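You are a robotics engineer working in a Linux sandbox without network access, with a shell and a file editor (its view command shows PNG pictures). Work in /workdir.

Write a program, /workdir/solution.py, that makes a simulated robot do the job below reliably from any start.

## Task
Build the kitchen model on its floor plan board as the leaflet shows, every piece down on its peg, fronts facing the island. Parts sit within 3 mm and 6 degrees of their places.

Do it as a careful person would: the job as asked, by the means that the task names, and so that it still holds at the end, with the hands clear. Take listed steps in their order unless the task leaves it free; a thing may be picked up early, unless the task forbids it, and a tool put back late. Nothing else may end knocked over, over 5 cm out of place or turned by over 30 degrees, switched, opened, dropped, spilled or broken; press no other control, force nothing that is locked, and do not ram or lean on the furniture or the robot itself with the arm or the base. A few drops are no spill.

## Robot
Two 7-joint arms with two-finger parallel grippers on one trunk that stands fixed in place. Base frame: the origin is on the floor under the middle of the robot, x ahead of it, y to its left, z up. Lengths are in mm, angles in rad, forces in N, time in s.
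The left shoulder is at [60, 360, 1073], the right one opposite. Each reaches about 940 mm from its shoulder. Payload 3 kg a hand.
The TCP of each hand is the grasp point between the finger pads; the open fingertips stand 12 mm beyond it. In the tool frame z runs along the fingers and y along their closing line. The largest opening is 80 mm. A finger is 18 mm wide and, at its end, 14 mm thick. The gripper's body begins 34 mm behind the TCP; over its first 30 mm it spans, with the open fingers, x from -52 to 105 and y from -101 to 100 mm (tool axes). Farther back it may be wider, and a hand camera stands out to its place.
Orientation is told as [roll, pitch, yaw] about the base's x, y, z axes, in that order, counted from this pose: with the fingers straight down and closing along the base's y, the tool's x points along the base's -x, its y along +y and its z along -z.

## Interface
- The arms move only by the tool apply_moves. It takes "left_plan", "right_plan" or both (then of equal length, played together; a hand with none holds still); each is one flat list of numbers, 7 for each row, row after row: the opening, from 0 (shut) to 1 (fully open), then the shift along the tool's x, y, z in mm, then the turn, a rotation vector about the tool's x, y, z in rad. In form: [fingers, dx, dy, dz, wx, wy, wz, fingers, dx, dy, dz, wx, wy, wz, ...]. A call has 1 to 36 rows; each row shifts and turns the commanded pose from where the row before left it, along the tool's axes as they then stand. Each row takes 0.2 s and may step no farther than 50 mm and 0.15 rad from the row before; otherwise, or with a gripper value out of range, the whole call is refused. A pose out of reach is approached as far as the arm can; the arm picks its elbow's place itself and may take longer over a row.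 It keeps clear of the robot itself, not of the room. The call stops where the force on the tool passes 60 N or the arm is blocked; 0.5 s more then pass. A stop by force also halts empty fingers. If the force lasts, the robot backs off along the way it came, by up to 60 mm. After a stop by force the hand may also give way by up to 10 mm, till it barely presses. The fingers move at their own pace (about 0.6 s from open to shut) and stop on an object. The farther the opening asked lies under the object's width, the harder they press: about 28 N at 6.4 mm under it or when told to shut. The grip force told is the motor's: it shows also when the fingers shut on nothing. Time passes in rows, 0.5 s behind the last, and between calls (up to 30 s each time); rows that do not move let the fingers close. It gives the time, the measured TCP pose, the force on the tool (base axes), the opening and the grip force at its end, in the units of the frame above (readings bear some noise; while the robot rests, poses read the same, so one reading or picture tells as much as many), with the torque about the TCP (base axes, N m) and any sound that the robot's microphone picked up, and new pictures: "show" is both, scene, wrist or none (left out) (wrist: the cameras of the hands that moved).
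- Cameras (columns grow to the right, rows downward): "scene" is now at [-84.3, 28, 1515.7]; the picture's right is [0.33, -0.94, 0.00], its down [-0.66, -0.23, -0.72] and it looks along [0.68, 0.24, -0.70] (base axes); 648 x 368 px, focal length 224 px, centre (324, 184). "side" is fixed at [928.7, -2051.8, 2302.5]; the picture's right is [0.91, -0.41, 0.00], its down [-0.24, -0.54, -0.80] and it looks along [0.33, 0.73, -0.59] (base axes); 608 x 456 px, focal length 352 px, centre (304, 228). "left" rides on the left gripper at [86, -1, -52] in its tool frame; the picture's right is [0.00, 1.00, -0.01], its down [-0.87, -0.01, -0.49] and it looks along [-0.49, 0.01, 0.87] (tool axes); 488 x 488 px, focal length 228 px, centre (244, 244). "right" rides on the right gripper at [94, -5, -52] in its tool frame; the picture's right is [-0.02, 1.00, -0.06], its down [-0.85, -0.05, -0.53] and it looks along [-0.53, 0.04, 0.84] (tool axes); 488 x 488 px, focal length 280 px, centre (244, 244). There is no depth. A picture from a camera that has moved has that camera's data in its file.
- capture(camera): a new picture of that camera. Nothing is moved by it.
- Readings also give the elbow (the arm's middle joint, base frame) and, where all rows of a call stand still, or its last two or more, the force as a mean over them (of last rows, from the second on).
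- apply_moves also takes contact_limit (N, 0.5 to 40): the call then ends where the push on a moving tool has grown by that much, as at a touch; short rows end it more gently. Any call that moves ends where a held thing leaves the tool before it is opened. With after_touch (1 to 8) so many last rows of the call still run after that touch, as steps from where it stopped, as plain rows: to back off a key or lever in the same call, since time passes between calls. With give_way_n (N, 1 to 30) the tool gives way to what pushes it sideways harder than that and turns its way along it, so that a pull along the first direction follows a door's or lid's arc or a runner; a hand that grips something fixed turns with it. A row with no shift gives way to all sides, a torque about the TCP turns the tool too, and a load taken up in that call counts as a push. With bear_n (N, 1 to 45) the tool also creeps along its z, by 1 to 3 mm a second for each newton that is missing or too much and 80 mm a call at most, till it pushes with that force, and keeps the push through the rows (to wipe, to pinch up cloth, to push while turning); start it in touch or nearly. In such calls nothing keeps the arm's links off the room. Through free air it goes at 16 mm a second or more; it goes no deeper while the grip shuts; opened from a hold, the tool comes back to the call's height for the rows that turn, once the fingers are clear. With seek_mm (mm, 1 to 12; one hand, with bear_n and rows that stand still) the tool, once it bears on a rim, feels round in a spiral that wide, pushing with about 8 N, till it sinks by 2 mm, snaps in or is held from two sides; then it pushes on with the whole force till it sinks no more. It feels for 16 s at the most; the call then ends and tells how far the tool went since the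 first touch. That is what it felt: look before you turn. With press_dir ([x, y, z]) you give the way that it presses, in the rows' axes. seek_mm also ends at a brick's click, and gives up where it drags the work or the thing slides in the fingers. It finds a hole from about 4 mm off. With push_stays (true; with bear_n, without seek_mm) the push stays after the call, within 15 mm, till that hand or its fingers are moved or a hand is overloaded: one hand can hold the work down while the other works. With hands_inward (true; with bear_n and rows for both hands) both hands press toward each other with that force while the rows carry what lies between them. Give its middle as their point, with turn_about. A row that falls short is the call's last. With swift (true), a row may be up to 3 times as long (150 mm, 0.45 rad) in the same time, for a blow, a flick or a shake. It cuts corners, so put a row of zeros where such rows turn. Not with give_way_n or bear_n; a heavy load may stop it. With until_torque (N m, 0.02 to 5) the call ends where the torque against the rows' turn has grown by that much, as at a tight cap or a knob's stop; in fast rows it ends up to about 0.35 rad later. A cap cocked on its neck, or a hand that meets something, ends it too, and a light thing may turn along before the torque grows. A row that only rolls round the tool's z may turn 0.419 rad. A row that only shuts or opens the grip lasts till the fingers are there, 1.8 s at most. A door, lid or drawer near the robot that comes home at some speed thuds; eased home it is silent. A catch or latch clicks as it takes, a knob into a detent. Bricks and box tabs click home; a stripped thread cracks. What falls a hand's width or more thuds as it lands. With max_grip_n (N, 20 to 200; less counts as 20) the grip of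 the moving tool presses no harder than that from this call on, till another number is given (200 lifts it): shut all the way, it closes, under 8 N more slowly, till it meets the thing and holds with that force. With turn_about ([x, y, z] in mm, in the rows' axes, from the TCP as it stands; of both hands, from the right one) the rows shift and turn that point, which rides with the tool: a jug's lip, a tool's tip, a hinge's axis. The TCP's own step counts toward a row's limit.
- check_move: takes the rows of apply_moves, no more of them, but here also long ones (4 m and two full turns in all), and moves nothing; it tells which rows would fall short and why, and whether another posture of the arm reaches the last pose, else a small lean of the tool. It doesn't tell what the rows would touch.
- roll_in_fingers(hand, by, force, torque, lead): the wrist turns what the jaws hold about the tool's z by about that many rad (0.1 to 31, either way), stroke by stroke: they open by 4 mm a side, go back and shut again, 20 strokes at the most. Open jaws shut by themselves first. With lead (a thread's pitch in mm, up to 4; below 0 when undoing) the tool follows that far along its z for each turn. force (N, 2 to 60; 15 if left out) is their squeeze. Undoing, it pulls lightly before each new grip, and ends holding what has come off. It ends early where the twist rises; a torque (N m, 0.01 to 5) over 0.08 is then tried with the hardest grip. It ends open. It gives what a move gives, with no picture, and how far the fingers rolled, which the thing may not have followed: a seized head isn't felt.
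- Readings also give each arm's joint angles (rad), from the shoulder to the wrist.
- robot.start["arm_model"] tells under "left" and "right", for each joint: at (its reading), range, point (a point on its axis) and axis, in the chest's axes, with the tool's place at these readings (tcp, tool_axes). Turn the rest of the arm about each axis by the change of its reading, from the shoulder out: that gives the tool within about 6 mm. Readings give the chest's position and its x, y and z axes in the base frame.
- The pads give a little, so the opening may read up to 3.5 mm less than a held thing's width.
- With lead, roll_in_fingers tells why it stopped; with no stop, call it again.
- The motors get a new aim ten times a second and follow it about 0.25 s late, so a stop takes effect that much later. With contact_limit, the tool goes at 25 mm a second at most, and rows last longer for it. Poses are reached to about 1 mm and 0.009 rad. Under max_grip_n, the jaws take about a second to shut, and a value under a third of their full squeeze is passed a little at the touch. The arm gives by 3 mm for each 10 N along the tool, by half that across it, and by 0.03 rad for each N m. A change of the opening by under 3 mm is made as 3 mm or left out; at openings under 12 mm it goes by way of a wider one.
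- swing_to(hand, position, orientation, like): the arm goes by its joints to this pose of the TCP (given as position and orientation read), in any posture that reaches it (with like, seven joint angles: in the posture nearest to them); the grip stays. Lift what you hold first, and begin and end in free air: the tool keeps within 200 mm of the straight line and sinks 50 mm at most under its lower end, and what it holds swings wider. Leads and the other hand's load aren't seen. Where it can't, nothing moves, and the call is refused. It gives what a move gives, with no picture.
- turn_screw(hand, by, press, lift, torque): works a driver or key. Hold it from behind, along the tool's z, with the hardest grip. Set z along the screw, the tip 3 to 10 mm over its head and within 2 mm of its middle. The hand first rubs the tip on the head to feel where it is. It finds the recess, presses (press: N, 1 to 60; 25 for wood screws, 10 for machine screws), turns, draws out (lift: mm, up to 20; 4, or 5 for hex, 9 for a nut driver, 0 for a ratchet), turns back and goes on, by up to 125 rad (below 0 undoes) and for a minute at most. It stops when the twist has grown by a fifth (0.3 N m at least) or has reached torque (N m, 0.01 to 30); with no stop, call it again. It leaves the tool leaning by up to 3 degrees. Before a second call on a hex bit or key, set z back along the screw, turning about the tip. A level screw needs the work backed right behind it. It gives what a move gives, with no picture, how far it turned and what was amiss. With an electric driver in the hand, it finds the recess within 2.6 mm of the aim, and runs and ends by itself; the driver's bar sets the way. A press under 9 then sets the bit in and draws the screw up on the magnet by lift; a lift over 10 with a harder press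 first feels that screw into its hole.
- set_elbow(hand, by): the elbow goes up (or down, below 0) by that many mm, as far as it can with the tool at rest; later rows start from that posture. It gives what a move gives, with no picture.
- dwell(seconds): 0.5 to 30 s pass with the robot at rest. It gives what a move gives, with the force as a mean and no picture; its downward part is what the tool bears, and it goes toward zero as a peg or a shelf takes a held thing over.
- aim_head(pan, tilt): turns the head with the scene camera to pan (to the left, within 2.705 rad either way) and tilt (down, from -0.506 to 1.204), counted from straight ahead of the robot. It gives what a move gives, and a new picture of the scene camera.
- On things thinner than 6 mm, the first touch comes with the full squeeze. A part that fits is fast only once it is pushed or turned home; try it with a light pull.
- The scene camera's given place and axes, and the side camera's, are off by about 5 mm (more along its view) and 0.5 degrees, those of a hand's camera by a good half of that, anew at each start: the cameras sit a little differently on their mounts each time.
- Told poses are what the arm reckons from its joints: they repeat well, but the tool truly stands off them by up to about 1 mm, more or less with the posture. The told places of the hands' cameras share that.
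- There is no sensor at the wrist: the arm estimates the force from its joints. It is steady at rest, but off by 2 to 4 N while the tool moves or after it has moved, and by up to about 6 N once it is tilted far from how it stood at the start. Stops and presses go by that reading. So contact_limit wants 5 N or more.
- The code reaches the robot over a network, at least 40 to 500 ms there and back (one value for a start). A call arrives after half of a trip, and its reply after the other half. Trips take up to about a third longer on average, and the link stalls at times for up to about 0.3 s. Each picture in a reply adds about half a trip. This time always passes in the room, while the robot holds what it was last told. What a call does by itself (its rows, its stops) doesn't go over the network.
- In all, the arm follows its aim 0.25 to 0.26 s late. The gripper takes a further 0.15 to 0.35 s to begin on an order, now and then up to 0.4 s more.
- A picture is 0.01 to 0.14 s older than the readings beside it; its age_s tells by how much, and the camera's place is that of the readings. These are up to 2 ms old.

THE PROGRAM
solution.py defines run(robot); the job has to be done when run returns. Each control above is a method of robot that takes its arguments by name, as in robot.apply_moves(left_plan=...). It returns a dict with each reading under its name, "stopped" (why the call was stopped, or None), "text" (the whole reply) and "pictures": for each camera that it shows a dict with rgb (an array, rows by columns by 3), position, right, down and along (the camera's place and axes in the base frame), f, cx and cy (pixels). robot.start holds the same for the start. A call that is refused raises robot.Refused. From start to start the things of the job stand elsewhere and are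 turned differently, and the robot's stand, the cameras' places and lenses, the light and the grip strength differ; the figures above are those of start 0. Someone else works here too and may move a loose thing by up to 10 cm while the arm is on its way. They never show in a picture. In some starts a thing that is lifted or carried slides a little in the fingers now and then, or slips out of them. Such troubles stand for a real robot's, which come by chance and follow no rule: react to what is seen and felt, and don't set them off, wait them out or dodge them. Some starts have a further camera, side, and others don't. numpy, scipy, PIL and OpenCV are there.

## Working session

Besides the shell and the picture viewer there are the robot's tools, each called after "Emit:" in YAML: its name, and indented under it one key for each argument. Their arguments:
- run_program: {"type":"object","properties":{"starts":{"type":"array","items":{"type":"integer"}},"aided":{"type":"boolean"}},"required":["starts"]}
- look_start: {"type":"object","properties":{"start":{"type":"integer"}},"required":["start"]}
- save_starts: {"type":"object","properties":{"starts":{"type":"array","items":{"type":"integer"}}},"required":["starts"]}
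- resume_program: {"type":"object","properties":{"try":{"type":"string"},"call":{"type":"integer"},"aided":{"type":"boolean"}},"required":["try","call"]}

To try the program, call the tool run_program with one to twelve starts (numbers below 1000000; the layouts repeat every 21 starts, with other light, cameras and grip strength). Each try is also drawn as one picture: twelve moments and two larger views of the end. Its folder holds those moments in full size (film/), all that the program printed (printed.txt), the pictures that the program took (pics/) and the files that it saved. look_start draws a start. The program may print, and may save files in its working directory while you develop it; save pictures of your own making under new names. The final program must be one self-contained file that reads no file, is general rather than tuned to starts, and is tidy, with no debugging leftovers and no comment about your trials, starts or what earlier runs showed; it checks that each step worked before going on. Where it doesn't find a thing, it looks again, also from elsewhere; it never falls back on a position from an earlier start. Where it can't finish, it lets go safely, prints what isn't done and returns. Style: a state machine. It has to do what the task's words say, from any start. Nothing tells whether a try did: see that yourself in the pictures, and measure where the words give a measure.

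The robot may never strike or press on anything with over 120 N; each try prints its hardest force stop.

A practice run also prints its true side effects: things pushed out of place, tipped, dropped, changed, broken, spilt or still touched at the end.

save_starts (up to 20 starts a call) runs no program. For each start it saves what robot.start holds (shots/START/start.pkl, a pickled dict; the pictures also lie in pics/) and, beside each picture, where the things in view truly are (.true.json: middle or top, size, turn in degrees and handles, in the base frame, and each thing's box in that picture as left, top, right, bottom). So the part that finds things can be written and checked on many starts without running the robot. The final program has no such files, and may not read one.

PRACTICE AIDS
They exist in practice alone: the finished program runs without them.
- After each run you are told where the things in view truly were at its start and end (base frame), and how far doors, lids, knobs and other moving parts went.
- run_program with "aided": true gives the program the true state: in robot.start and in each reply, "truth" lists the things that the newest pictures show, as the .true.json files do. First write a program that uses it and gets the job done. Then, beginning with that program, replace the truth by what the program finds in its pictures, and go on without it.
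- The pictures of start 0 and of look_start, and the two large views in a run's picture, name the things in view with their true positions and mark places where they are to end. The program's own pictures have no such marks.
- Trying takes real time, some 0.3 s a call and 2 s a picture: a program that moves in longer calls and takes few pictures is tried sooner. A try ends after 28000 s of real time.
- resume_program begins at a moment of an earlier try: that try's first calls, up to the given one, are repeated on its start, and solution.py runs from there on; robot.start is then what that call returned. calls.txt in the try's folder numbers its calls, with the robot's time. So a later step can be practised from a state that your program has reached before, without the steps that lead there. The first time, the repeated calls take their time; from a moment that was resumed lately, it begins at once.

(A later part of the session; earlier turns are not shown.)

```bash
cd /workdir/dev; cat src/00_head.py src/01_dev.py src/10_shapes.py src/15_model.py
```

```text
"""Builds the kitchen model on its floor plan board, in the order of the leaflet."""
import collections
import copy
import dataclasses
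import enum
import itertools

import cv2
import numpy as np
from scipy import ndimage
from scipy.optimize import linear_sum_assignment
from scipy.spatial.transform import Rotation

HANDS = ("left", "right")
UP = np.array([0.0, 0.0, 1.0])
QUARTERS = np.array([[1.0, 0, 0], [0, 1, 0], [-1, 0, 0], [0, -1, 0]])
FINGERS_DOWN = np.diag([-1.0, 1.0, -1.0])


# ---------------------------------------------------------------- poses and boxes

def unit(v):
    v = np.asarray(v, float)
    return v / np.maximum(np.linalg.norm(v, axis=-1, keepdims=True), 1e-9)


def rot(vector):
    """Rotation matrix of a rotation vector."""
    return cv2.Rodrigues(np.array(vector, float))[0]


def rot_z(angle):
    c, s = np.cos(angle), np.sin(angle)
    return np.array([[c, -s, 0.0], [s, c, 0.0], [0.0, 0.0, 1.0]])


def rotvec(R):
    return Rotation.from_matrix(R).as_rotvec()


def pose(position=(0, 0, 0), R=None):
    T = np.eye(4)
    T[:3, 3] = position
    if R is not None:
        T[:3, :3] = R
    return T


def inv(T):
    return pose(-T[:3, :3].T @ T[:3, 3], T[:3, :3].T)


def apply(T, points):
    return np.asarray(points, float) @ T[:3, :3].T + T[:3, 3]


def shifted(T, by):
    return pose(by) @ T


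def nudged(T, step, pivot=None):
    """T shifted by step[:3] and turned by step[3:] about the pivot, all in outer axes."""
    R = rot(step[3:])
    pivot = T[:3, 3] if pivot is None else pivot
    return pose(R @ (T[:3, 3] - pivot) + pivot + step[:3], R @ T[:3, :3])


def yaw_of(T):
    return np.arctan2(T[1, 0], T[0, 0])


def wrap(angle):
    return (angle + np.pi) % (2 * np.pi) - np.pi


def apart(A, B):
    """Distance and angle between two poses."""
    cosine = (np.sum(A[:3, :3] * B[:3, :3]) - 1) / 2
    return np.linalg.norm(A[:3, 3] - B[:3, 3]), np.arccos(np.clip(cosine, -1, 1))


def between(A, B, share):
    R = A[:3, :3] @ rot(share * rotvec(A[:3, :3].T @ B[:3, :3]))
    return pose(A[:3, 3] + share * (B[:3, 3] - A[:3, 3]), R)


def nearest_on(path, T):
    """The pose of a path that lies nearest to T."""
    options = []
    for A, B in zip(path, path[1:]):
        step = B[:3, 3] - A[:3, 3]
        options.append(between(A, B, np.clip((T[:3, 3] - A[:3, 3]) @ step / (step @ step + 1e-9), 0, 1)))
    return min(options, key=lambda option: apart(option, T)[0])


def ramp(value, none, full):
    return np.clip((value - none) / (full - none), 0, 1)


CORNER_SIGNS = np.array(list(itertools.product((-1.0, 1.0), repeat=3)))


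class Boxes:
    """A set of oriented boxes: centres, axes (as columns) and half sizes."""

    def __init__(self, centres=(), axes=(), halves=()):
        self.centres = np.reshape(centres, (-1, 3))
        self.axes = np.reshape(axes, (-1, 3, 3))
        self.halves = np.reshape(halves, (-1, 3))

    @staticmethod
    def spanning(*spans):
        """Boxes from (x0, x1, y0, y1, z0, z1) spans."""
        spans = np.reshape(np.array(spans, float), (-1, 3, 2))
        return Boxes(spans.mean(2), [np.eye(3)] * len(spans), np.abs(spans[..., 1] - spans[..., 0]) / 2)

    @staticmethod
    def union(sets):
        sets = [Boxes()] + list(sets)
        return Boxes(*(np.concatenate([getattr(b, k) for b in sets]) for k in ("centres", "axes", "halves")))

    def __len__(self):
        return len(self.centres)

    def __add__(self, other):
        return Boxes.union([self, other])

    def __getitem__(self, which):
        return Boxes(self.centres[which], self.axes[which], self.halves[which])

    def at(self, T):
        return Boxes(apply(T, self.centres), T[:3, :3] @ self.axes, self.halves)

    def scaled(self, factor):
        return Boxes(self.centres * factor, self.axes, self.halves * factor)

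    def at_each(self, poses):
        """Copies of the boxes at each of the poses, pose after pose."""
        R = poses[:, None, :3, :3]
        return Boxes((R @ self.centres[..., None])[..., 0] + poses[:, None, :3, 3], R @ self.axes,
                     np.tile(self.halves, (len(poses), 1)))

    def grown(self, by):
        return Boxes(self.centres, self.axes, self.halves + by)

    def corners(self):
        return self.centres[:, None] + (CORNER_SIGNS * self.halves[:, None]) @ self.axes.transpose(0, 2, 1)

    def extents(self):
        return (np.abs(self.axes) @ self.halves[..., None])[..., 0]

    def top(self):
        return np.max(self.centres[:, 2] + self.extents()[:, 2])

    def bottom(self):
        return np.min(self.centres[:, 2] - self.extents()[:, 2])

    def hide(self, eye, points):
        """Which points lie behind one of the boxes, seen from the eye."""
        if not len(self) or not len(points):
            return np.zeros(len(points), bool)
        rays = points - eye
        towards = self.centres - eye
        along = np.clip(towards @ rays.T / np.sum(rays * rays, 1), 0, 1)
        miss = np.sum(towards ** 2, 1)[:, None] - 2 * along * (towards @ rays.T) + along ** 2 * np.sum(rays * rays, 1)
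        box, ray = np.nonzero(miss < np.sum(self.halves ** 2, 1)[:, None])
        start = -np.einsum("ni,nij->nj", towards[box], self.axes[box])
        slope = 1 / (np.einsum("ni,nij->nj", rays[ray], self.axes[box]) + 1e-9)
        a, b = (-self.halves[box] - start) * slope, (self.halves[box] - start) * slope
        enter, leave = np.minimum(a, b).max(1), np.maximum(a, b).min(1)
        hidden = np.zeros(len(points), bool)
        hidden[ray[(enter < leave) & (enter < 1) & (leave > 0)]] = True
        return hidden

    def distances(self, points):
        """How far each point is from the nearest box."""
        local = np.einsum("pbi,bij->pbj", points[:, None] - self.centres, self.axes)
        return np.linalg.norm(np.maximum(np.abs(local) - self.halves, 0), axis=2).min(1, initial=1e3)

    def gaps(self, other, far=60.0):
        """For each pair of boxes a lower bound of the distance, at most `far`; below 0 they overlap."""
        offset = other.centres[None] - self.centres[:, None]
        gaps = (np.abs(offset) - self.extents()[:, None] - other.extents()[None]).max(2, initial=-1e9)
        i, j = np.nonzero(gaps < far)
        if len(i):
            A, B = self.axes[i].transpose(0, 2, 1), other.axes[j].transpose(0, 2, 1)
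            crossed = np.cross(A[:, :, None], B[:, None]).reshape(-1, 9, 3) + 1e-4 * A[:, :1]
            lines = np.concatenate([A, B, unit(crossed), unit(offset[i, j] + 1e-4)[:, None]], 1)
            reach = (np.abs(lines @ self.axes[i]) @ self.halves[i][..., None]
                     + np.abs(lines @ other.axes[j]) @ other.halves[j][..., None])
            gaps[i, j] = np.maximum(gaps[i, j], (np.abs(lines @ offset[i, j][..., None]) - reach).max((1, 2)))
        return np.minimum(gaps, far)

    def gap(self, other, far=60.0):
        return self.gaps(other, far).min(initial=far)
import sys, time, pickle  #DEV
np.set_printoptions(precision=2, suppress=True, linewidth=200)  #DEV
CAP = 1900; LOG = [sys.stdout]; SPY = [None]  #DEV
def log(*a):  #DEV
    print(*[np.round(x, 3) if isinstance(x, (float, np.floating)) or (isinstance(x, tuple) and x and isinstance(x[0], float)) else x for x in a], file=LOG[0], flush=True)  #DEV
def six(T):  #DEV
    return np.concatenate([T[:3, 3], np.degrees(rotvec(T[:3, :3]))])  #DEV
TRUE_NAMES={"corner block":"corner","narrow cabinet block":"narrow cabinet","drawer block":"drawers","dishwasher block":"dishwasher","sink block":"sink","wide cabinet block":"wide cabinet","microwave block":"microwave","fridge block":"fridge","oven block":"oven","pantry block":"pantry","cupboard wall block":"wall","island block":"island","model island slab":"slab","hob block":"hob","model bowl piece":"bowl","model stool piece":"stool","peg rest":"rest","floor plan board":"board"}  #DEV
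class Spy:  #DEV
    def __init__(s, r): s.r = r; s.T = {}; s.now = []; s.n = 0; s.file = open('shots.pkl', 'wb'); s.note(r.start); pickle.dump({k: v for k, v in r.start.items() if k != 'pictures'}, s.file)  #DEV
    def note(s, rep):  #DEV
        if rep.get('pictures'): s.now = rep.get('truth', [])  #DEV
        for t in rep.get('truth', []) if rep.get('pictures') else []:  #DEV
            n = TRUE_NAMES.get(t['name'])  #DEV
            if n and n != 'stool':  #DEV
                o = s.T.get(n); s.T[n] = t  #DEV
                if o and (np.linalg.norm(np.subtract(o['centre'], t['centre'])) > 2.5 or abs(o['tilt'] - t['tilt']) > 3): log('  TRUE moved', n, o['centre'], '->', t['centre'], o['yaw'], '->', t['yaw'], 'tilt', t['tilt'])  #DEV
    def __getattr__(s, k):  #DEV
        v = getattr(s.r, k)  #DEV
        if k in ('start', 'Refused'): return v  #DEV
        def f(**kw):  #DEV
            s.n += 1; rep = v(**kw); s.note(rep); s.cam = kw.get('camera'); return rep  #DEV
        return f  #DEV
def spy(robot):  #DEV
    LOG[0] = open('log.txt', 'w'); SPY[0] = Spy(robot); return SPY[0]  #DEV
def record(scene, shot):  #DEV
    s = SPY[0]  #DEV
    if s: log('  pic', s.n, s.cam); pickle.dump(dict(n=s.n, cam=s.cam, told=shot.told, f=shot.f, centre=shot.centre, mount=shot.mount.copy(), tool=shot.tool, blockers=shot.blockers.__dict__, truth=s.now, scene=scene and dict(table=scene.table, scale=scene.scale, leaflet=scene.leaflet, poses=dict(scene.poses), seated=list(scene.seated))), s.file); s.file.flush()  #DEV
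def compare(scene, names):  #DEV
    s = SPY[0]  #DEV
    for n in names if s else ():  #DEV
        ts = [t for t in s.now if TRUE_NAMES.get(t['name']) == 'stool'] if n in STOOLS else [s.T[n]] if n in s.T else []  #DEV
        if ts and n in scene.poses:  #DEV
            c = scene.middle(n); t = min(ts, key=lambda t: np.linalg.norm(c - t['centre'])); m = turns_alike(n)  #DEV
            log('  ERR' if t in s.now else '  err(old)', n, (c - t['centre']).round(1), 'yaw', round(np.degrees(wrap((yaw_of(scene.poses[n]) - np.radians(t['yaw'])) * m) / m) * (m < 3), 1), 'tilt', round(np.degrees(np.arccos(min(1, scene.poses[n][2, 2]))), 1), t['tilt'])  #DEV
def report():  #DEV
    import resource; log('cpu', time.process_time(), resource.getrusage(0).ru_maxrss // 1024)  #DEV


# ---------------------------------------------------------------- shapes

def rectangle(width, depth, x=0.0, y=0.0):
    return np.array([[-1, -1], [1, -1], [1, 1], [-1, 1]]) * [width / 2, depth / 2] + [x, y]


def circle(radius, x=0.0, y=0.0, sides=16):
    angles = np.arange(sides) * 2 * np.pi / sides
    return radius * np.stack([np.cos(angles), np.sin(angles)], 1) + [x, y]


def lifted(polygon, height):
    return np.column_stack([polygon, np.full(len(polygon), float(height))])


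def spread_over(corners, step):
    """Points spread over a flat convex face."""
    if len(corners) > 4:
        middle = corners.mean(0)
        return np.concatenate([[middle], 0.7 * corners[::2] + 0.3 * middle, 0.4 * corners[1::2] + 0.6 * middle])
    a, b, c, d = corners
    across, upward = (max(1, round(np.linalg.norm(side) / step)) for side in (b - a, d - a))
    return np.array([(1 - v) * (a + u * (b - a)) + v * (d + u * (c - d))
                     for u in (np.arange(across) + 0.5) / across for v in (np.arange(upward) + 0.5) / upward])


class Shape:
    """A rigid thing: edges, skin and marks to find it by, and boxes to keep clear of."""

    def __init__(self, spacing=3.0):
        self.spacing = spacing
        self.boxes, self.cores = Boxes(), Boxes()
        self.samples = np.zeros((0, 6, 3))      # point, tangent, two face normals, two ways into those faces
        self.tones = np.zeros(0, "U5")
        self.skin, self.skin_tones = np.zeros((0, 2, 3)), np.zeros(0, "U5")     # point and normal
        self.marks = None                       # points of a printed face, its normal, and which points are light
        self.key = None                         # the box and tone of its most telling part
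        self.hull = np.zeros((0, 3))

    @property
    def middle(self):
        return (self.hull.min(0) + self.hull.max(0)) / 2

    @property
    def size(self):
        return np.ptp(self.hull, axis=0)

    def scaled(self, factor):
        other = copy.copy(self)
        other.boxes, other.cores, other.hull = self.boxes.scaled(factor), self.cores.scaled(factor), self.hull * factor
        other.samples, other.skin = self.samples.copy(), self.skin.copy()
        other.samples[:, 0] *= factor
        other.skin[:, 0] *= factor
        other.marks = self.marks and (self.marks[0] * factor, *self.marks[1:])
        other.key = self.key and (self.key[0].scaled(factor), self.key[1])
        return other

    def resting(self, R, position):
        """The pose with that orientation whose lowest point is at the position's height, its middle above it."""
        offset = R @ self.middle
        offset[2] = (self.hull @ R[2]).min()
        return pose(position - offset, R)

    def edge(self, a, b, faces, tone):
        """Adds an edge between two faces (normal, middle); a face with a zero normal never counts."""
        faces = sorted(faces, key=lambda face: not face[0].any())
        count = max(1, int(round(np.linalg.norm(b - a) / self.spacing)))
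        tangent = unit(b - a)
        ways = [unit(middle - a - tangent * (tangent @ (middle - a))) for _, middle in faces]
        rows = [[a + (b - a) * (i + 0.5) / count, tangent, faces[0][0], faces[1][0], *ways] for i in range(count)]
        self.samples = np.concatenate([self.samples, rows])
        self.tones = np.concatenate([self.tones, [tone] * count])

    def cover(self, points, normal, tone):
        self.skin = np.concatenate([self.skin, [[point, normal] for point in points]])
        self.skin_tones = np.concatenate([self.skin_tones, [tone] * len(points)])

    def prism(self, polygon, z0, z1, tone=None, joined=(0, 0, 0), upper=None):
        """Adds an upright convex prism. Its face towards `joined` lies against a part of another tone."""
        low, high = lifted(polygon, z0), lifted(polygon if upper is None else upper, z1)
        (x0, y0, _), (x1, y1, _) = np.minimum(low, high).min(0), np.maximum(low, high).max(0)
        box = Boxes.spanning((x0, x1, y0, y1, z0, z1))
        self.boxes += box
        self.hull = np.concatenate([self.hull, low, high])
        inner = np.minimum(np.ptp(low, axis=0), np.ptp(high, axis=0)) / 2 * (1 if len(low) == 4 else 0.7)
        self.cores += Boxes(box.centres, box.axes, [inner[0] - 0.3, inner[1] - 0.3, (z1 - z0) / 2 - 0.1])
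        if not tone:
            return self
        quads = np.stack([low, np.roll(low, -1, 0), np.roll(high, -1, 0), high], 1)
        faces = []
        for corners in (*quads, low[::-1], high):
            normal = unit(np.cross(corners[1] - corners[0], corners[-1] - corners[0]))
            shown = normal @ joined < 0.9
            faces.append((normal * shown, corners.mean(0)))
            if shown and tone != "steel":
                self.cover(spread_over(corners, 3 * self.spacing), normal, tone)
        for i, (a, b, c, d) in enumerate(quads):
            self.edge(a, b, (faces[i], faces[-2]), tone)
            self.edge(d, c, (faces[i], faces[-1]), tone)
            self.edge(a, d, (faces[i], faces[(i - 1) % len(quads)]), tone)
        if tone not in ("plain", "steel") and self.key is None:
            self.key = box, tone
        return self

    def printed(self, polygon, height, tone="line"):
        """Adds the rim of a patch, or a thin dark line around it, on a level face."""
        ring = lifted(polygon, height)
        for a, b in zip(ring, np.roll(ring, -1, 0)):
            self.edge(a, b, ((UP, ring.mean(0)), (0 * UP, ring.mean(0))), tone)
        if tone != "line" and len(ring) == 4:
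            self.cover(0.5 * ring + 0.5 * ring.mean(0), UP, tone)
        return self

    def fronted(self, patches, top):
        """Adds a front's pattern. Each patch (x, width, z0, z1) turns dark to light, or light to dark again."""
        half = self.size[0] / 2 - 2
        x, z = (v.ravel() for v in np.meshgrid(np.arange(-half, half + 0.1, 1.0), np.arange(3, top - 2, 1.0)))
        light = sum((np.abs(x - at) <= width / 2) & (z >= z0) & (z <= z1) for at, width, z0, z1 in patches) % 2
        self.marks = np.column_stack([x, np.full(len(x), self.hull[:, 1].min()), z]), np.array([0, -1.0, 0]), light
        near = np.linalg.norm(self.skin[:, None, 0] - self.marks[0][light > 0], axis=2).min(1) < 2
        self.skin, self.skin_tones = self.skin[~near], self.skin_tones[~near]
        return self

    def outline(self, eye):
        """Samples with exactly one of their faces turned to the eye: points, tangents, inward ways, tones."""
        facing = np.einsum("nfi,ni->nf", self.samples[:, 2:4], unit(eye - self.samples[:, 0]))
        first = facing[:, 0] > 0
        bare = ~self.samples[:, 3].any(1)
        pick = (first != (facing[:, 1] > 0)) & ~(bare & (facing[:, 0] < 0.1))
        rows = self.samples[pick]
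        return rows[:, 0], rows[:, 1], np.where(first[pick, None], rows[:, 4], rows[:, 5]), self.tones[pick]


def hand_boxes(gap):
    """The gripper in its tool frame, without the camera: two fingertips, two finger roots, then the body."""
    half = gap / 2
    fingers = [(-9, 9, side * half, side * (half + 14.5), -8, 12) for side in (-1, 1)]
    roots = [(-11, 11, side * (half + 7), side * (half + 27), -34, -8) for side in (-1, 1)]
    return Boxes.spanning(*fingers, *roots, (-22, 22, -104, 103, -65, -34), (-30, 30, -106, 103, -125, -65),
                          (-53, -22, -16, 16, -82, -45), (-44, 44, -44, 44, -310, -105), (-72, 0, -76, 76, -158, -112))


def pads_shape():
    """The dark pads of the fully open fingers, in the tool frame."""
    shape = Shape(1.5)
    for side in (-1, 1):
        shape.prism(rectangle(16.3, 8.9, 0, 44.25 * side), -5.1, 10.6, "dark", upper=rectangle(16.3, 10.5, 0, 45.03 * side))
    return shape


def hand_screen(gap):
    """What the gripper hides from its own camera."""
    return hand_boxes(gap)[:5].grown(2.5)


# ---------------------------------------------------------------- the kit, at its nominal size
# A piece's frame stands on its underside: x along its width, its front towards -y.
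# The board's frame has x along the back row and y towards that row.

BOARD_SIZE, BOARD_TOP = (270, 210), 12.0
PEG_INSET, PEG_HEIGHT, PIN_RADIUS = 11.2, 6.5, 2.7
DEPTH, LOW, TALL = 30.0, 46.0, 108.0
TABLE_SIZE, USUAL_HEIGHT = (606, 958), 740.0

CABINETS = {    # width, height, then x, y and turn on the board
    "corner": (32, LOW, -106, 68.5, 0), "narrow cabinet": (38, LOW, -70, 68.5, 0),
    "drawers": (26, LOW, -37, 68.5, 0), "dishwasher": (29, LOW, -107, 38, np.pi / 2),
    "sink": (44, LOW, -107, 0.5, np.pi / 2), "wide cabinet": (54, LOW, -107, -49.5, np.pi / 2),
    "microwave": (30, TALL, -8, 68.5, 0), "fridge": (52, TALL, 34, 68.5, 0),
    "oven": (35, TALL, 78.5, 68.5, 0), "pantry": (25, TALL, 109.5, 68.5, 0)}
SEATS = {name: pose((x, y, BOARD_TOP), rot_z(turn)) for name, (_, _, x, y, turn) in CABINETS.items()}
SEATS.update({"wall": pose((-73, 92.5, BOARD_TOP)), "island": pose((12, -15.5, BOARD_TOP)),
              "slab": pose((12, -19, BOARD_TOP + 37)), "hob": pose((12, -4.5, BOARD_TOP + 47.5)),
              "bowl": pose((12, -31.7, BOARD_TOP + 47.5)),
              "left stool": pose((-9, -71.5, BOARD_TOP)), "right stool": pose((33, -71.5, BOARD_TOP))})
FOOTPRINTS = {name: (sizes[0], DEPTH) for name, sizes in CABINETS.items()}
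FOOTPRINTS.update({"wall": (98, 16), "island": (76, 44)})
STOOLS = ("left stool", "right stool")
ORDER = ("corner", "narrow cabinet", "drawers", "dishwasher", "sink", "wide cabinet", "wall", "microwave", "fridge",
         "oven", "pantry", "island", "slab", "bowl", "hob", *STOOLS)
CARRIERS = {"slab": "island", "bowl": "slab", "hob": "slab"}
FAMILIES = (ORDER[7:11], ("wall",), ("island",), ORDER[:6], ("slab",), ("hob",), ("bowl",), STOOLS, ("rest",))
FRONTS = {      # handles and panels: x, width, lower and upper end
    "narrow cabinet": [(-3.5, 2, 25, 38), (3.5, 2, 25, 38)], "sink": [(-3.5, 2, 25, 38), (3.5, 2, 25, 38)],
    "drawers": [(0, 13, 35, 37), (0, 13, 22, 24), (0, 13, 10, 12)], "dishwasher": [(0, 27, 4.5, 36)],
    "wide cabinet": [(-13, 2, 25, 38), (5, 2, 25, 38), (23, 2, 25, 38)], "pantry": [(8, 2, 42, 64)],
    "microwave": [(0, 27, 55, 79), (-2.8, 16, 60.5, 74), (9, 4, 60.5, 74)],
    "oven": [(0, 32, 16.5, 81), (0, 22, 51, 66), (0, 22, 23, 37.5)],
    "fridge": [(0, 48, 91, 104), (0, 2, 5, 90.5), (-3.5, 2, 43, 64), (3.5, 2, 43, 64)]}


def peg_outline(name, inset):
    width, depth = FOOTPRINTS[name]
    return apply(SEATS[name], lifted(rectangle(width - inset, depth - inset), 0))[:, :2]


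def board_shape():
    shape = Shape(4.0).prism(rectangle(*BOARD_SIZE), 0, BOARD_TOP)
    for name in FOOTPRINTS:
        shape.printed(peg_outline(name, 0.5), BOARD_TOP)
        shape.prism(peg_outline(name, PEG_INSET), BOARD_TOP, BOARD_TOP + (15 if name == "wall" else 5.4), "wood")
    for name in STOOLS:
        shape.printed(circle(9.7, *SEATS[name][:2, 3]), BOARD_TOP)
        shape.prism(circle(PIN_RADIUS, *SEATS[name][:2, 3], sides=8), BOARD_TOP, BOARD_TOP + 5, "wood")
    return shape


def cabinet_shape(name):
    width, height = CABINETS[name][:2]
    outline = rectangle(width, DEPTH)
    if height == TALL:
        shape, top = Shape().prism(outline, 0, TALL, "dark"), TALL
    else:
        top = LOW - 3.5
        shape = Shape().prism(outline, 0, top, "dark", UP).prism(outline, top, LOW, "stone", -UP)
    return shape.fronted(FRONTS[name], top) if name in FRONTS else shape


def island_shape():
    shape = Shape().prism(rectangle(76, 44), 0, 43, "dark")
    rims = [span for side in (-1, 1) for span in ((27.5 * side, 38 * side, -22, 22, 36, 43),
                                                  (-38, 38, 13.8 * side, 22 * side, 36, 43))]
    shape.boxes = Boxes.spanning((-38, 38, -22, 22, 0, 36.5), *rims)
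    return shape


def slab_shape():
    x = np.linspace(-41, 41, 7)
    plate = np.concatenate([np.column_stack([x, -28.5 + 7 * (x / 41) ** 2]),
                            [[41.1, 3], [41, 28.5], [14, 28.6], [-14, 28.6], [-41, 28.5], [-41.1, 3]]])
    return (Shape(2.0).prism(rectangle(54, 26, 0, 3.5), 0, 6).prism(plate, 6, 10.5, "stone")
            .prism(rectangle(35, 12, 0, 14.5), 10.5, 15, "wood").prism(circle(2.5, 0, -12.7, 8), 10.5, 15, "wood"))


def hob_shape():
    shape = Shape(2.5).prism(rectangle(49.4, 23.5), 0, 9, "steel").printed(rectangle(11.6, 18.3), 9, "dark")
    for x, y in itertools.product((-15, 15), (-5, 5)):
        shape.printed(circle(4.7, x, y, 8), 9, "dark")
    shape.key = shape.boxes, "stone"
    return shape


SHAPES = {name: cabinet_shape(name) for name in CABINETS}
SHAPES.update({
    "wall": Shape(4.0).prism(rectangle(98, 16), 0, TALL, "plain").prism(rectangle(98, 14, 0, -15), 68, TALL, "dark",
                                                                        (0, 1, 0)),
    "island": island_shape(), "slab": slab_shape(), "hob": hob_shape(),
    "bowl": Shape().prism(circle(7.9), 5.8, 14.9, "blue", -UP, circle(8.8)).prism(circle(7.4), 0, 5.8, "blue", UP),
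    "rest": Shape(4.0).prism(rectangle(104, 52), 0, 8.5, "wood").prism(rectangle(90, 6), 8.5, 27)})
SHAPES.update(dict.fromkeys(STOOLS, Shape().prism(circle(10), 0, 1.6, "steel", UP)
                            .prism(circle(10), 1.6, 8, "steel", -UP, circle(5)).prism(circle(2.4, sides=8), 8, 29, "steel")
                            .prism(circle(9.9), 29.2, 37.4, "red")))
BOARD, PADS = board_shape(), pads_shape()
TABLE = Shape(12.0).prism(rectangle(*TABLE_SIZE), -1, 0, "plain")
LEAFLET_PLACE = pose((70, -35, 0))
LEAFLET = Boxes.spanning((0, 160, -440, 0, 0, 325)).at(pose(R=rot([0, 0.52, 0])))
ROOM = Boxes.spanning(      # round the table: the room's wall, and the things on the other tables
    (-1500, 1500, 478, 700, -700, 1500), (-200, 900, -900, -560, -40, 320), (303, 900, -900, 480, -40, 320))


def kit_at(scale):
    """The shapes of a kit of that size; the wall's wooden rest isn't part of the model."""
    return {name: shape if name == "rest" else shape.scaled(scale) for name, shape in {**SHAPES, "board": BOARD}.items()}


def peg_height(name):
    return 16.0 if name == "wall" else PEG_HEIGHT


def turns_alike(name):
    """In how many turns about its upright axis a piece looks and fits the same."""
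    return 24 if name in ("bowl", *STOOLS) else 2 if name in ("corner", "island", "hob", "rest") else 1


def standing_turns(name):
    """The ways a piece can be set down and picked up again, upright first."""
    rolls = {"wall": (0, 180, -90), "slab": (0, 180), "bowl": (0, 80, 180), "rest": (0,)}.get(
        name, (0, 90, 180) if turns_alike(name) > 1 else (0, 90, -90, 180))
    sideways = () if turns_alike(name) > 2 or name in ("slab", "rest", "hob") else (90, -90)[:3 - turns_alike(name)]
    return [rot([np.radians(a), 0, 0]) for a in rolls] + [rot([0, np.radians(a), 0]) for a in sideways]
```

```bash
cd /workdir/dev; cat src/20_edges.py src/30_find.py
```

```text
# ---------------------------------------------------------------- pictures and edge fitting

class Shot:
    """A picture of a hand camera. `mount` is that camera's calibration, shared by all its shots."""

    def __init__(self, picture, mount, tool, blockers):
        self.rgb, self.mount, self.tool, self.blockers = np.asarray(picture["rgb"]), mount, tool, blockers
        u, _, v = np.linalg.svd(np.array([picture["right"], picture["down"], picture["along"]], float).T)
        self.told = pose(picture["position"], u @ v)
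        self.f, self.centre = picture["f"], np.array([picture["cx"] - 0.5, picture["cy"] - 0.5])
        self.white = np.percentile(self.rgb[::8, ::8], 60, axis=(0, 1))
        self._channels, self._likeness = {}, {}

    @property
    def camera(self):
        return self.told @ pose(self.mount[:3], rot(self.mount[3:6]))

    @property
    def eye(self):
        return self.camera[:3, 3]

    def unscreened(self):
        """The same shot, for looking at the hand itself."""
        shot = copy.copy(self)
        shot.blockers = Boxes()
        return shot

    def project(self, points, camera=None):
        local = apply(inv(self.camera if camera is None else camera), points)
        return self.centre + self.f * local[..., :2] / np.maximum(local[..., 2:], 1e-3)

    def rays(self, pixels):
        local = (np.asarray(pixels, float) - self.centre) / self.f
        return np.concatenate([local, np.ones_like(local[..., :1])], -1) @ self.camera[:3, :3].T

    def on_plane(self, pixels, height):
        rays = self.rays(pixels)
        return self.eye + rays * (height - self.eye[2]) / np.minimum(rays[..., 2:], -1e-3)

    def frames(self, pixels, border=3):
        return np.all((pixels > border) & (pixels < np.array(self.rgb.shape[1::-1]) - 1 - border), -1)

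    def sees(self, points, blockers=Boxes(), border=3):
        seen = self.frames(self.project(points), border)
        seen[seen] = ~(self.blockers + blockers).hide(self.eye, points[seen])
        return seen

    def channel(self, name, pixels):
        """The colour, brightness, woodiness or redness at these pixels."""
        if name == "colour":
            return np.float32(sample(self.rgb, pixels))
        step = np.float32(0.01 if name == "grey" else 0.0002)
        if name not in self._channels:
            r, g, b = cv2.split(cv2.GaussianBlur(self.rgb / np.float32(self.white), (0, 0), 0.6))
            image = self.rgb.mean(2) if name == "grey" else (r - b) / (r + b + 0.2) if name == "wood" else r - g
            self._channels[name] = np.int16(image / step)
        return step * sample(self._channels[name], pixels)

    def balance(self, table, blockers):
        """Takes the table's colour in this picture for white."""
        x, y = np.array(TABLE_SIZE) / 2
        pixels = np.mgrid[4:self.rgb.shape[1]:8, 4:self.rgb.shape[0]:8].reshape(2, -1).T
        points = self.on_plane(pixels, table[2, 3])
        seen = np.all(np.abs(apply(inv(table), points)[:, :2]) < [x, y], 1) & self.sees(points, blockers)
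        if seen.sum() > 100:
            self.white = np.percentile(self.rgb[pixels[seen, 1], pixels[seen, 0]], 62, axis=0)
            self._channels, self._likeness = {}, {}
        return self

    def likeness(self, tone, pixels):
        """How much these pixels look like a surface of that tone, from 0 to 1."""
        if tone not in self._likeness:
            r, g, b = cv2.split(cv2.GaussianBlur(np.float32(self.rgb / self.white), (0, 0), 0.7))
            grey, red = (r + g + b) / 3, ramp((r - g) / (r + g + 0.2), 0.2, 0.3)
            if tone == "stone":
                grain = np.sqrt(np.abs(cv2.cornerMinEigenVal(np.log(grey + 0.25), 5)))
                image = ramp(cv2.GaussianBlur(grain, (0, 0), 1.5), 0.018, 0.04)
            elif tone == "wood":
                image = ramp((r - b) / (r + b + 0.2), 0.08, 0.16) * ramp(r, 0.3, 0.45) * (1 - red)
            elif tone == "red":
                image = red
            elif tone == "blue":
                image = ramp((b - r) / (r + b + 0.2), 0.1, 0.22)
            else:
                image = ramp(grey, 0.65, 0.42) if tone == "dark" else ramp(grey, 0.35, 0.55)
            self._likeness[tone] = np.uint8(255 * image + 0.5)
        return sample(self._likeness[tone], pixels) / np.float32(255)

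    def free_of(self, boxes):
        """A mask of the pixels that show neither the hand nor one of the boxes."""
        mask = np.pad(np.ones(np.array(self.rgb.shape[:2]) - 6, np.uint8), 3)
        corners = (self.blockers + boxes).corners()
        ahead = apply(inv(self.camera), corners)[..., 2].max(1) > 5
        for outline in np.clip(self.project(corners[ahead]), -2e4, 2e4):
            cv2.fillConvexPoly(mask, cv2.convexHull(np.int32(np.round(outline))), 0)
        return mask


def sample(image, pixels):
    """Bilinear values of an image at an array of pixels."""
    flat = np.clip(pixels, -9, 9999).reshape(-1, 2).astype(np.float32)
    padded = np.concatenate([flat, np.zeros((512 - len(flat) % 512, 2), np.float32)]).reshape(-1, 512, 2)
    values = cv2.remap(image, padded, None, cv2.INTER_LINEAR, borderMode=cv2.BORDER_REPLICATE)
    return values.reshape((-1,) + image.shape[2:])[:len(flat)].reshape(pixels.shape[:-1] + image.shape[2:])


def edge_response(shot, tone, pixels, normals, offsets):
    """How much the picture looks like the edge of that tone at each offset along the outward normals.

    The offsets step by half a pixel. A response over 1 is a clear edge.
    """
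    wide = np.concatenate([offsets[0] + np.arange(-4, 0) / 2, offsets, offsets[-1] + np.arange(1, 5) / 2])
    sideways = (np.arange(-4, 5.0) if tone == "stone" else np.arange(-1, 2.0))[:, None, None, None] * (normals[:, None, ::-1] * [1, -1])
    name = {"dark": "grey", "line": "grey", "wood": "wood", "red": "red"}.get(tone, "colour")
    lines = shot.channel(name, pixels[:, None] + wide[:, None] * normals[:, None] + sideways)
    if tone == "stone":
        busy = np.linalg.norm(lines[:, :, 2:] - lines[:, :, :-2], axis=3).mean(0)
        return (busy[:, 3:-3] - 1.5 * busy[:, 6:]) / (0.04 * lines.mean((0, 2, 3))[:, None] + 2)
    profile = lines.mean(0)
    step = profile[:, 5:-3] - profile[:, 3:-5]
    if tone == "line":
        sides = np.minimum(profile[:, 7:-1], profile[:, 1:-7]) * 0.5 + (profile[:, 7:-1] + profile[:, 1:-7]) * 0.25
        return (sides - profile[:, 4:-4]) / (0.06 * profile.mean(1, keepdims=True) + 2)
    if tone == "dark":
        inside = ndimage.uniform_filter1d(profile[:, :-8], 3, axis=1)
        return step / (0.08 * profile.max(1, keepdims=True) + 4) * (inside < 0.72 * profile[:, 8:] + 0.1 * step)
    if name == "colour":
        return np.linalg.norm(step, axis=2) / (0.04 * profile.mean((1, 2))[:, None] + 4)
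    return -step / 0.035


def find_edges(shot, tone, pixels, normals, reach):
    """Offsets along the normals of the best edges within reach, and which were found at all."""
    offsets = np.arange(-np.ceil(reach * 2) - 1, np.ceil(reach * 2) + 2) / 2
    response = edge_response(shot, tone, pixels, normals, offsets)
    before, here, after = response[:, :-2], response[:, 1:-1], response[:, 2:]
    peaks = (here >= before) & (here > after) & (here > 1)
    merit = peaks * np.sqrt(np.abs(here)) * np.exp(-0.5 * (offsets[1:-1] / reach) ** 2)
    best = np.arange(len(pixels)), merit.argmax(1)
    bend = np.minimum(before[best] - 2 * here[best] + after[best], -1e-6)
    return offsets[1:-1][best[1]] + np.clip(0.25 * (before[best] - after[best]) / bend, -0.25, 0.25), peaks[best]


def outline_in(shot, shape, T, blockers):
    """The shape's visible edge samples in a shot: own points, tones, pixels and outward normals."""
    eye = apply(inv(T), shot.eye)
    points, tangents, inwards, tones = shape.outline(eye)
    world = apply(T, points)
    seen = shot.sees(world, blockers, 4)
    seen[seen] = ~shape.cores.hide(eye, points[seen])
    points, tones, world = points[seen], tones[seen], world[seen]
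    pixels, ahead, inside = shot.project(
        np.array([world, world + tangents[seen] @ T[:3, :3].T, world + inwards[seen] @ T[:3, :3].T]))
    normals = unit((ahead - pixels)[:, ::-1] * [1, -1])
    normals[np.sum(normals * (inside - pixels), 1) > 0] *= -1
    return points, tones, pixels, normals


class Match:
    """The edges of a shape that were found in one shot."""

    def __init__(self, shot, shape, T, blockers, reach):
        points, tones, pixels, normals = outline_in(shot, shape, T, blockers)
        offsets, found = np.zeros(len(points)), np.zeros(len(points), bool)
        for tone in set(tones):
            pick = tones == tone
            offsets[pick], found[pick] = find_edges(shot, tone, pixels[pick], normals[pick], reach)
        self.shot, self.expected = shot, len(points)
        self.points, self.normals, self.offsets = points[found], normals[found], offsets[found]
        self.targets = np.sum(pixels * normals, 1)[found] + self.offsets
        self.unseen = tones[~found], (pixels + 3 * normals)[~found]

    def due(self, lenient):
        """How many edges ought to show. Leniently, none is due before a background of its own tone."""
        tones, beyond = self.unseen
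        return self.expected - sum(np.sum(self.shot.likeness(tone, beyond[tones == tone]) > 0.5)
                                   for tone in ("dark", "stone") if lenient and tone in tones)

    def errors(self, T, camera=None):
        return np.sum(self.shot.project(apply(T, self.points), camera) * self.normals, 1) - self.targets


def robust_solve(errors, x, spread, width, rounds=3):
    """Gauss-Newton with a redescending loss of that width (px) and a prior of that spread around zero."""
    free = np.flatnonzero(spread)
    x = np.array(x, float)
    now = errors(x)
    slopes = np.array([(errors(x + 1e-3 * spread[i] * np.eye(len(x))[i]) - now) / 1e-3 for i in free]).T
    for _ in range(rounds):
        weights = 2.0 / (1 + (now / width) ** 2) ** 2
        normal = slopes.T @ (slopes * weights[:, None]) + np.eye(len(free))
        step = -np.linalg.solve(normal, slopes.T @ (weights * now) + x[free] / spread[free])
        x[free] += step * spread[free]
        now = now + slopes @ step
    return x


def agreement(shots, shape, T, blockers=Boxes(), slack=1.2, lenient=False):
    """The share of a shape's visible edges that the shots show at that pose, and how many are visible."""
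    matches = [Match(shot, shape, T, blockers, slack) for shot in shots]
    expected = sum(m.due(lenient) for m in matches)
    return sum(np.sum(np.abs(m.offsets) < slack) for m in matches) / max(expected, 1), expected


def skin_likeness(shots, shape, T, blockers):
    """How far the shape's visible faces have their tones at that pose, from 0 to 1."""
    values = [[0.5]]
    for shot in shots:
        eye = apply(inv(T), shot.eye)
        points, normals = shape.skin[:, 0], shape.skin[:, 1]
        world = apply(T, points)
        seen = (np.sum(unit(eye - points) * normals, 1) > 0.25) & shot.sees(world, blockers)
        seen[seen] = ~shape.cores.hide(eye, points[seen])
        for tone in set(shape.skin_tones[seen]):
            values.append(shot.likeness(tone, shot.project(world[seen & (shape.skin_tones == tone)])))
    return np.concatenate(values).mean()


def front_likeness(shots, shape, T, blockers):
    """The correlation of the shape's front with the shots, and how well that front is in view (0 to 1)."""
    if shape.marks is None:
        return 0.0, 0.0
    points, normal, light = shape.marks
    world, total, weights = apply(T, points), 0.0, 1e-6
    for shot in shots:
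        ray = shot.eye - world.mean(0)
        facing = unit(ray) @ T[:3, :3] @ normal
        if facing > 0.2:
            seen = shot.sees(world, blockers)
            if min(seen[light > 0].mean(), seen[light == 0].mean()) > 0.45:
                grey = shot.channel("grey", shot.project(world[seen])) / shot.white.mean()
                weight = (facing * shot.f / np.linalg.norm(ray)) ** 2
                total += weight * np.cov(grey, light[seen])[0, 1] / (np.hypot(grey.std(), 0.02) * light[seen].std())
                weights += weight
    return total / weights, min(1.0, weights / 0.15)


def merit_of(shots, shape, T, blockers, lenient=False):
    """How well the shots show the shape at that pose: about 1 at best, under 0.3 where it isn't."""
    matches = [Match(shot, shape, T, blockers, 2.0) for shot in shots]
    edges = sum(np.exp(-0.5 * m.offsets ** 2).sum() for m in matches) / (sum(m.due(lenient) for m in matches) + 8)
    likeness, in_view = front_likeness(shots, shape, T, blockers)
    return edges * ramp(skin_likeness(shots, shape, T, blockers), 0.3, 0.85) * (
        1 + 0.7 * in_view * (min(likeness, 0.8) - 0.5))


def fit_pose(shots, shape, T, blockers, spread, reaches=(6, 3, 1.5), frame=None):
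    """Moves a shape onto its edges in the shots.

    spread tells how far it may be off: three shifts along and three turns about the axes of the
    frame, which else stands upright in the shape's middle. What has no spread is held.
    """
    frame = pose(apply(T, shape.middle)) if frame is None else frame
    own = inv(frame) @ T

    def moved(x):
        return frame @ pose(x[:3], rot(x[3:])) @ own

    x = np.zeros(6)
    for reach in reaches:
        matches = [m for m in (Match(shot, shape, moved(x), blockers, reach) for shot in shots) if len(m.points)]
        if not matches:
            break
        cameras = [m.shot.camera for m in matches]

        def errors(x):
            placed = moved(x)
            return np.concatenate([m.errors(placed, camera) for m, camera in zip(matches, cameras)])

        x = robust_solve(errors, x, np.array(spread, float), max(0.5 * reach, 0.7))
    return moved(x)


def share_in_view(shot, shape, T, blockers):
    """The share of a shape's outline that nothing hides from the shot."""
    return len(outline_in(shot, shape, T, blockers)[0]) / max(1, len(shape.outline(apply(inv(T), shot.eye))[0]))


def slack_of(shot, T, distance=2.0):
    """That distance at the pose, in pixels."""
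    return max(1.5, distance * shot.f / np.linalg.norm(shot.eye - T[:3, 3]))


# ---------------------------------------------------------------- finding things

def level_grid(low, high, step, height):
    """Points of a level grid; rows run along y, columns along x."""
    x, y = np.meshgrid(np.arange(low[0], high[0], step), np.arange(low[1], high[1], step))
    return np.stack([x, y, np.full(x.shape, float(height))], -1)


def guess_board(shot, height):
    """Best match of the pegs' pattern in one shot, on a table of about that height: merit, pose, scale."""
    step, half = 4.0, 40
    grid = level_grid((100, -500), (1150, 800), step, height + BOARD_TOP + 4)
    pixels = shot.project(grid)
    wood = shot.channel("wood", pixels)
    wood = np.clip(wood - cv2.morphologyEx(wood, cv2.MORPH_OPEN, np.ones((13, 13))), 0, 0.15) * shot.frames(pixels)
    best = (-1, None, None)
    for scale, yaw in itertools.product((0.93, 1.0, 1.07), np.radians(np.arange(0, 360, 5))):
        pattern = np.zeros((8 * half, 8 * half), np.float32)
        for name in FOOTPRINTS:
            outline = peg_outline(name, PEG_INSET) * scale @ rot_z(yaw)[:2, :2].T
            cv2.fillConvexPoly(pattern, np.int32(np.round((outline / step + half) * 4)), 1.0)
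        pattern = cv2.resize(pattern, (2 * half, 2 * half), interpolation=cv2.INTER_AREA)
        pattern -= cv2.GaussianBlur(pattern, (0, 0), 4)
        _, merit, _, (column, row) = cv2.minMaxLoc(cv2.matchTemplate(wood, pattern, cv2.TM_CCORR))
        merit /= 0.15 * pattern[pattern > 0].sum()
        if merit > best[0]:
            best = (merit, pose((*grid[row + half, column + half, :2], height), rot_z(yaw)), scale)
    return best


def fit_board(shots, board, scale, reaches, mounts=()):
    """Refines the board's pose and the kit's scale.

    Camera mounts that are given are calibrated in place, by the board and by the pads of the open fingers.
    The tool may then stand a little off its told pose in each shot.
    """
    sways = len(shots) * bool(mounts)
    spread = np.array([30, 30, 30, 0.1, 0.06] + [3, 3, 5, 0.007, 0.007, 0.007] * len(mounts)
                      + [0.5, 0.5, 0.5, 0.0015, 0.0015, 0.0015] * sways)

    def moved(x):
        for i, mount in enumerate(mounts):
            mount[:] = x[5 + 6 * i:11 + 6 * i]
        return nudged(board, np.array([*x[:3], 0, 0, x[3]])), scale * (1 + x[4])

    def as_seen(x, T):
        steps = x[len(x) - 6 * sways:].reshape(-1, 6)
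        return [nudged(T, step, shot.tool[:3, 3]) for shot, step in zip(shots, steps)] or [T] * len(shots)

    x = np.concatenate([np.zeros(5), *mounts, np.zeros(6 * sways)])
    for reach in reaches:
        T, size = moved(x)
        matches = [Match(shot, BOARD.scaled(size), seen, Boxes(), reach) for shot, seen in zip(shots, as_seen(x, T))]
        pads = [Match(shot.unscreened(), PADS, shot.tool, Boxes(), 0.7 * reach ** 2) for shot in shots[:sways]]

        def errors(x):
            placed, grown = moved(x)
            return np.concatenate([m.errors(m.shot.tool) for m in pads] + [
                0.4 * m.errors(seen @ pose(R=np.eye(3) * grown / size)) for m, seen in zip(matches, as_seen(x, placed))])

        x = robust_solve(errors, x, spread, max(0.4 * reach, 0.6))
    fit_board.fit = [agreement([shot], BOARD.scaled(size), seen)[0] for shot, seen in zip(shots, as_seen(x, T))]  #DEV
    return moved(x)


def find_board(shots):
    """The board in pictures from afar, tried at several heights: agreement, pose and scale."""
    (_, guess, size), shot = max(((guess_board(shot, USUAL_HEIGHT), shot) for shot in shots), key=lambda g: g[0][0])
    fits = []
    for factor in np.linspace(0.9, 1.1, 9):
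        board = pose(shot.eye + factor * (guess[:3, 3] - shot.eye), guess[:3, :3])
        board, scale = fit_board(shots, board, size * factor, (6, 4, 3))
        fits.append((agreement(shots, BOARD.scaled(scale), board, slack=1.5)[0], board, scale))
    return max(fits, key=lambda fit: fit[0])


def find_table(shots, board):
    """The table top's pose: the rectangle round the board that follows the most edges."""
    step = 5.0
    grid = level_grid(board[:2, 3] - 800, board[:2, 3] + 800, step, board[2, 3])
    strength, count = np.zeros((3,) + grid.shape[:2], np.float32), np.full(grid.shape[:2], 0.5, np.float32)
    for shot in shots:
        seen = ndimage.binary_erosion(shot.sees(grid.reshape(-1, 3)).reshape(grid.shape[:2]), iterations=3)
        image = cv2.GaussianBlur(np.log(shot.channel("colour", shot.project(grid)) + 20), (0, 0), 1.2)
        dy, dx = np.gradient(image, axis=(0, 1))
        tensor = np.array([dx * dx, dx * dy, dy * dy]).sum(3)
        strength += seen * tensor / (tensor[0] + tensor[2] + 0.03 ** 2)
        count += seen
    xx, xy, yy = strength / count
    best, half = (-1, None), 120
    for yaw in np.radians(np.arange(-40, 41, 1.0)):
        across = (xx - yy) * np.cos(2 * yaw) + 2 * xy * np.sin(2 * yaw)
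        ring = np.int32(np.round(rectangle(*TABLE_SIZE) @ rot_z(yaw)[:2, :2].T / step + half))
        pattern = np.zeros((2 * half, 2 * half), np.float32)
        for i in range(4):
            cv2.line(pattern, ring[i - 1].tolist(), ring[i].tolist(), -1.0 if i % 2 else 1.0)
        _, merit, _, (column, row) = cv2.minMaxLoc(cv2.matchTemplate(np.float32(across), pattern, cv2.TM_CCORR))
        merit /= np.abs(pattern).sum()
        if merit > best[0]:
            best = (merit, pose(grid[row + half, column + half], rot_z(yaw)))
    return fit_pose(shots, TABLE, best[1], LEAFLET.at(best[1] @ LEAFLET_PLACE), [20, 20, 0, 0, 0, 0.05], (6, 4, 3))


def find_leaflet(shots, table):
    """The pose of the leaflet's left foot: where the shots agree best about what is printed on the leaning sheet."""
    y, z = np.meshgrid(np.arange(90, -400, -4.0), np.arange(15, 260, 7.0))
    sheet = np.stack([0 * y, y, z], -1).reshape(-1, 3) @ LEAFLET.axes[0].T
    views = [(shot, shot.free_of(Boxes()), cv2.GaussianBlur(np.float32(shot.rgb.mean(2)), (0, 0), 1.3))
             for shot in shots if apply(inv(table), shot.eye)[0] < 40]

    def contrast(T):
        points, total, count = apply(T, sheet), 0.0 * y, 0.0
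        for shot, free, image in views:
            seen = sample(free, shot.project(points)).reshape(y.shape)
            image = np.log(sample(image, shot.project(points)).reshape(y.shape) + 20)
            total, count = total + seen * np.tanh(12 * (image - cv2.GaussianBlur(image, (0, 0), 3))), count + seen
        return total / (count + 3)

    best = table @ LEAFLET_PLACE
    for steps in ([pose((x, 0, 0)) for x in range(-50, 91, 5)],
                  [nudged(np.eye(4), np.array([0, 0, 0, 0, 0, a / 50]), LEAFLET.centres[0]) for a in range(-5, 6)],
                  [pose((x, 0, 0)) for x in range(-8, 9, 2)]):
        best = max((best @ step for step in steps), key=lambda T: np.mean(contrast(T)[y < 0] ** 2))
    margin = contrast(best).mean(0)[y[0] > -80]
    return best @ pose((0, y[0, np.argmax(margin > 0.6 * margin.max())] + 5, 0))
```

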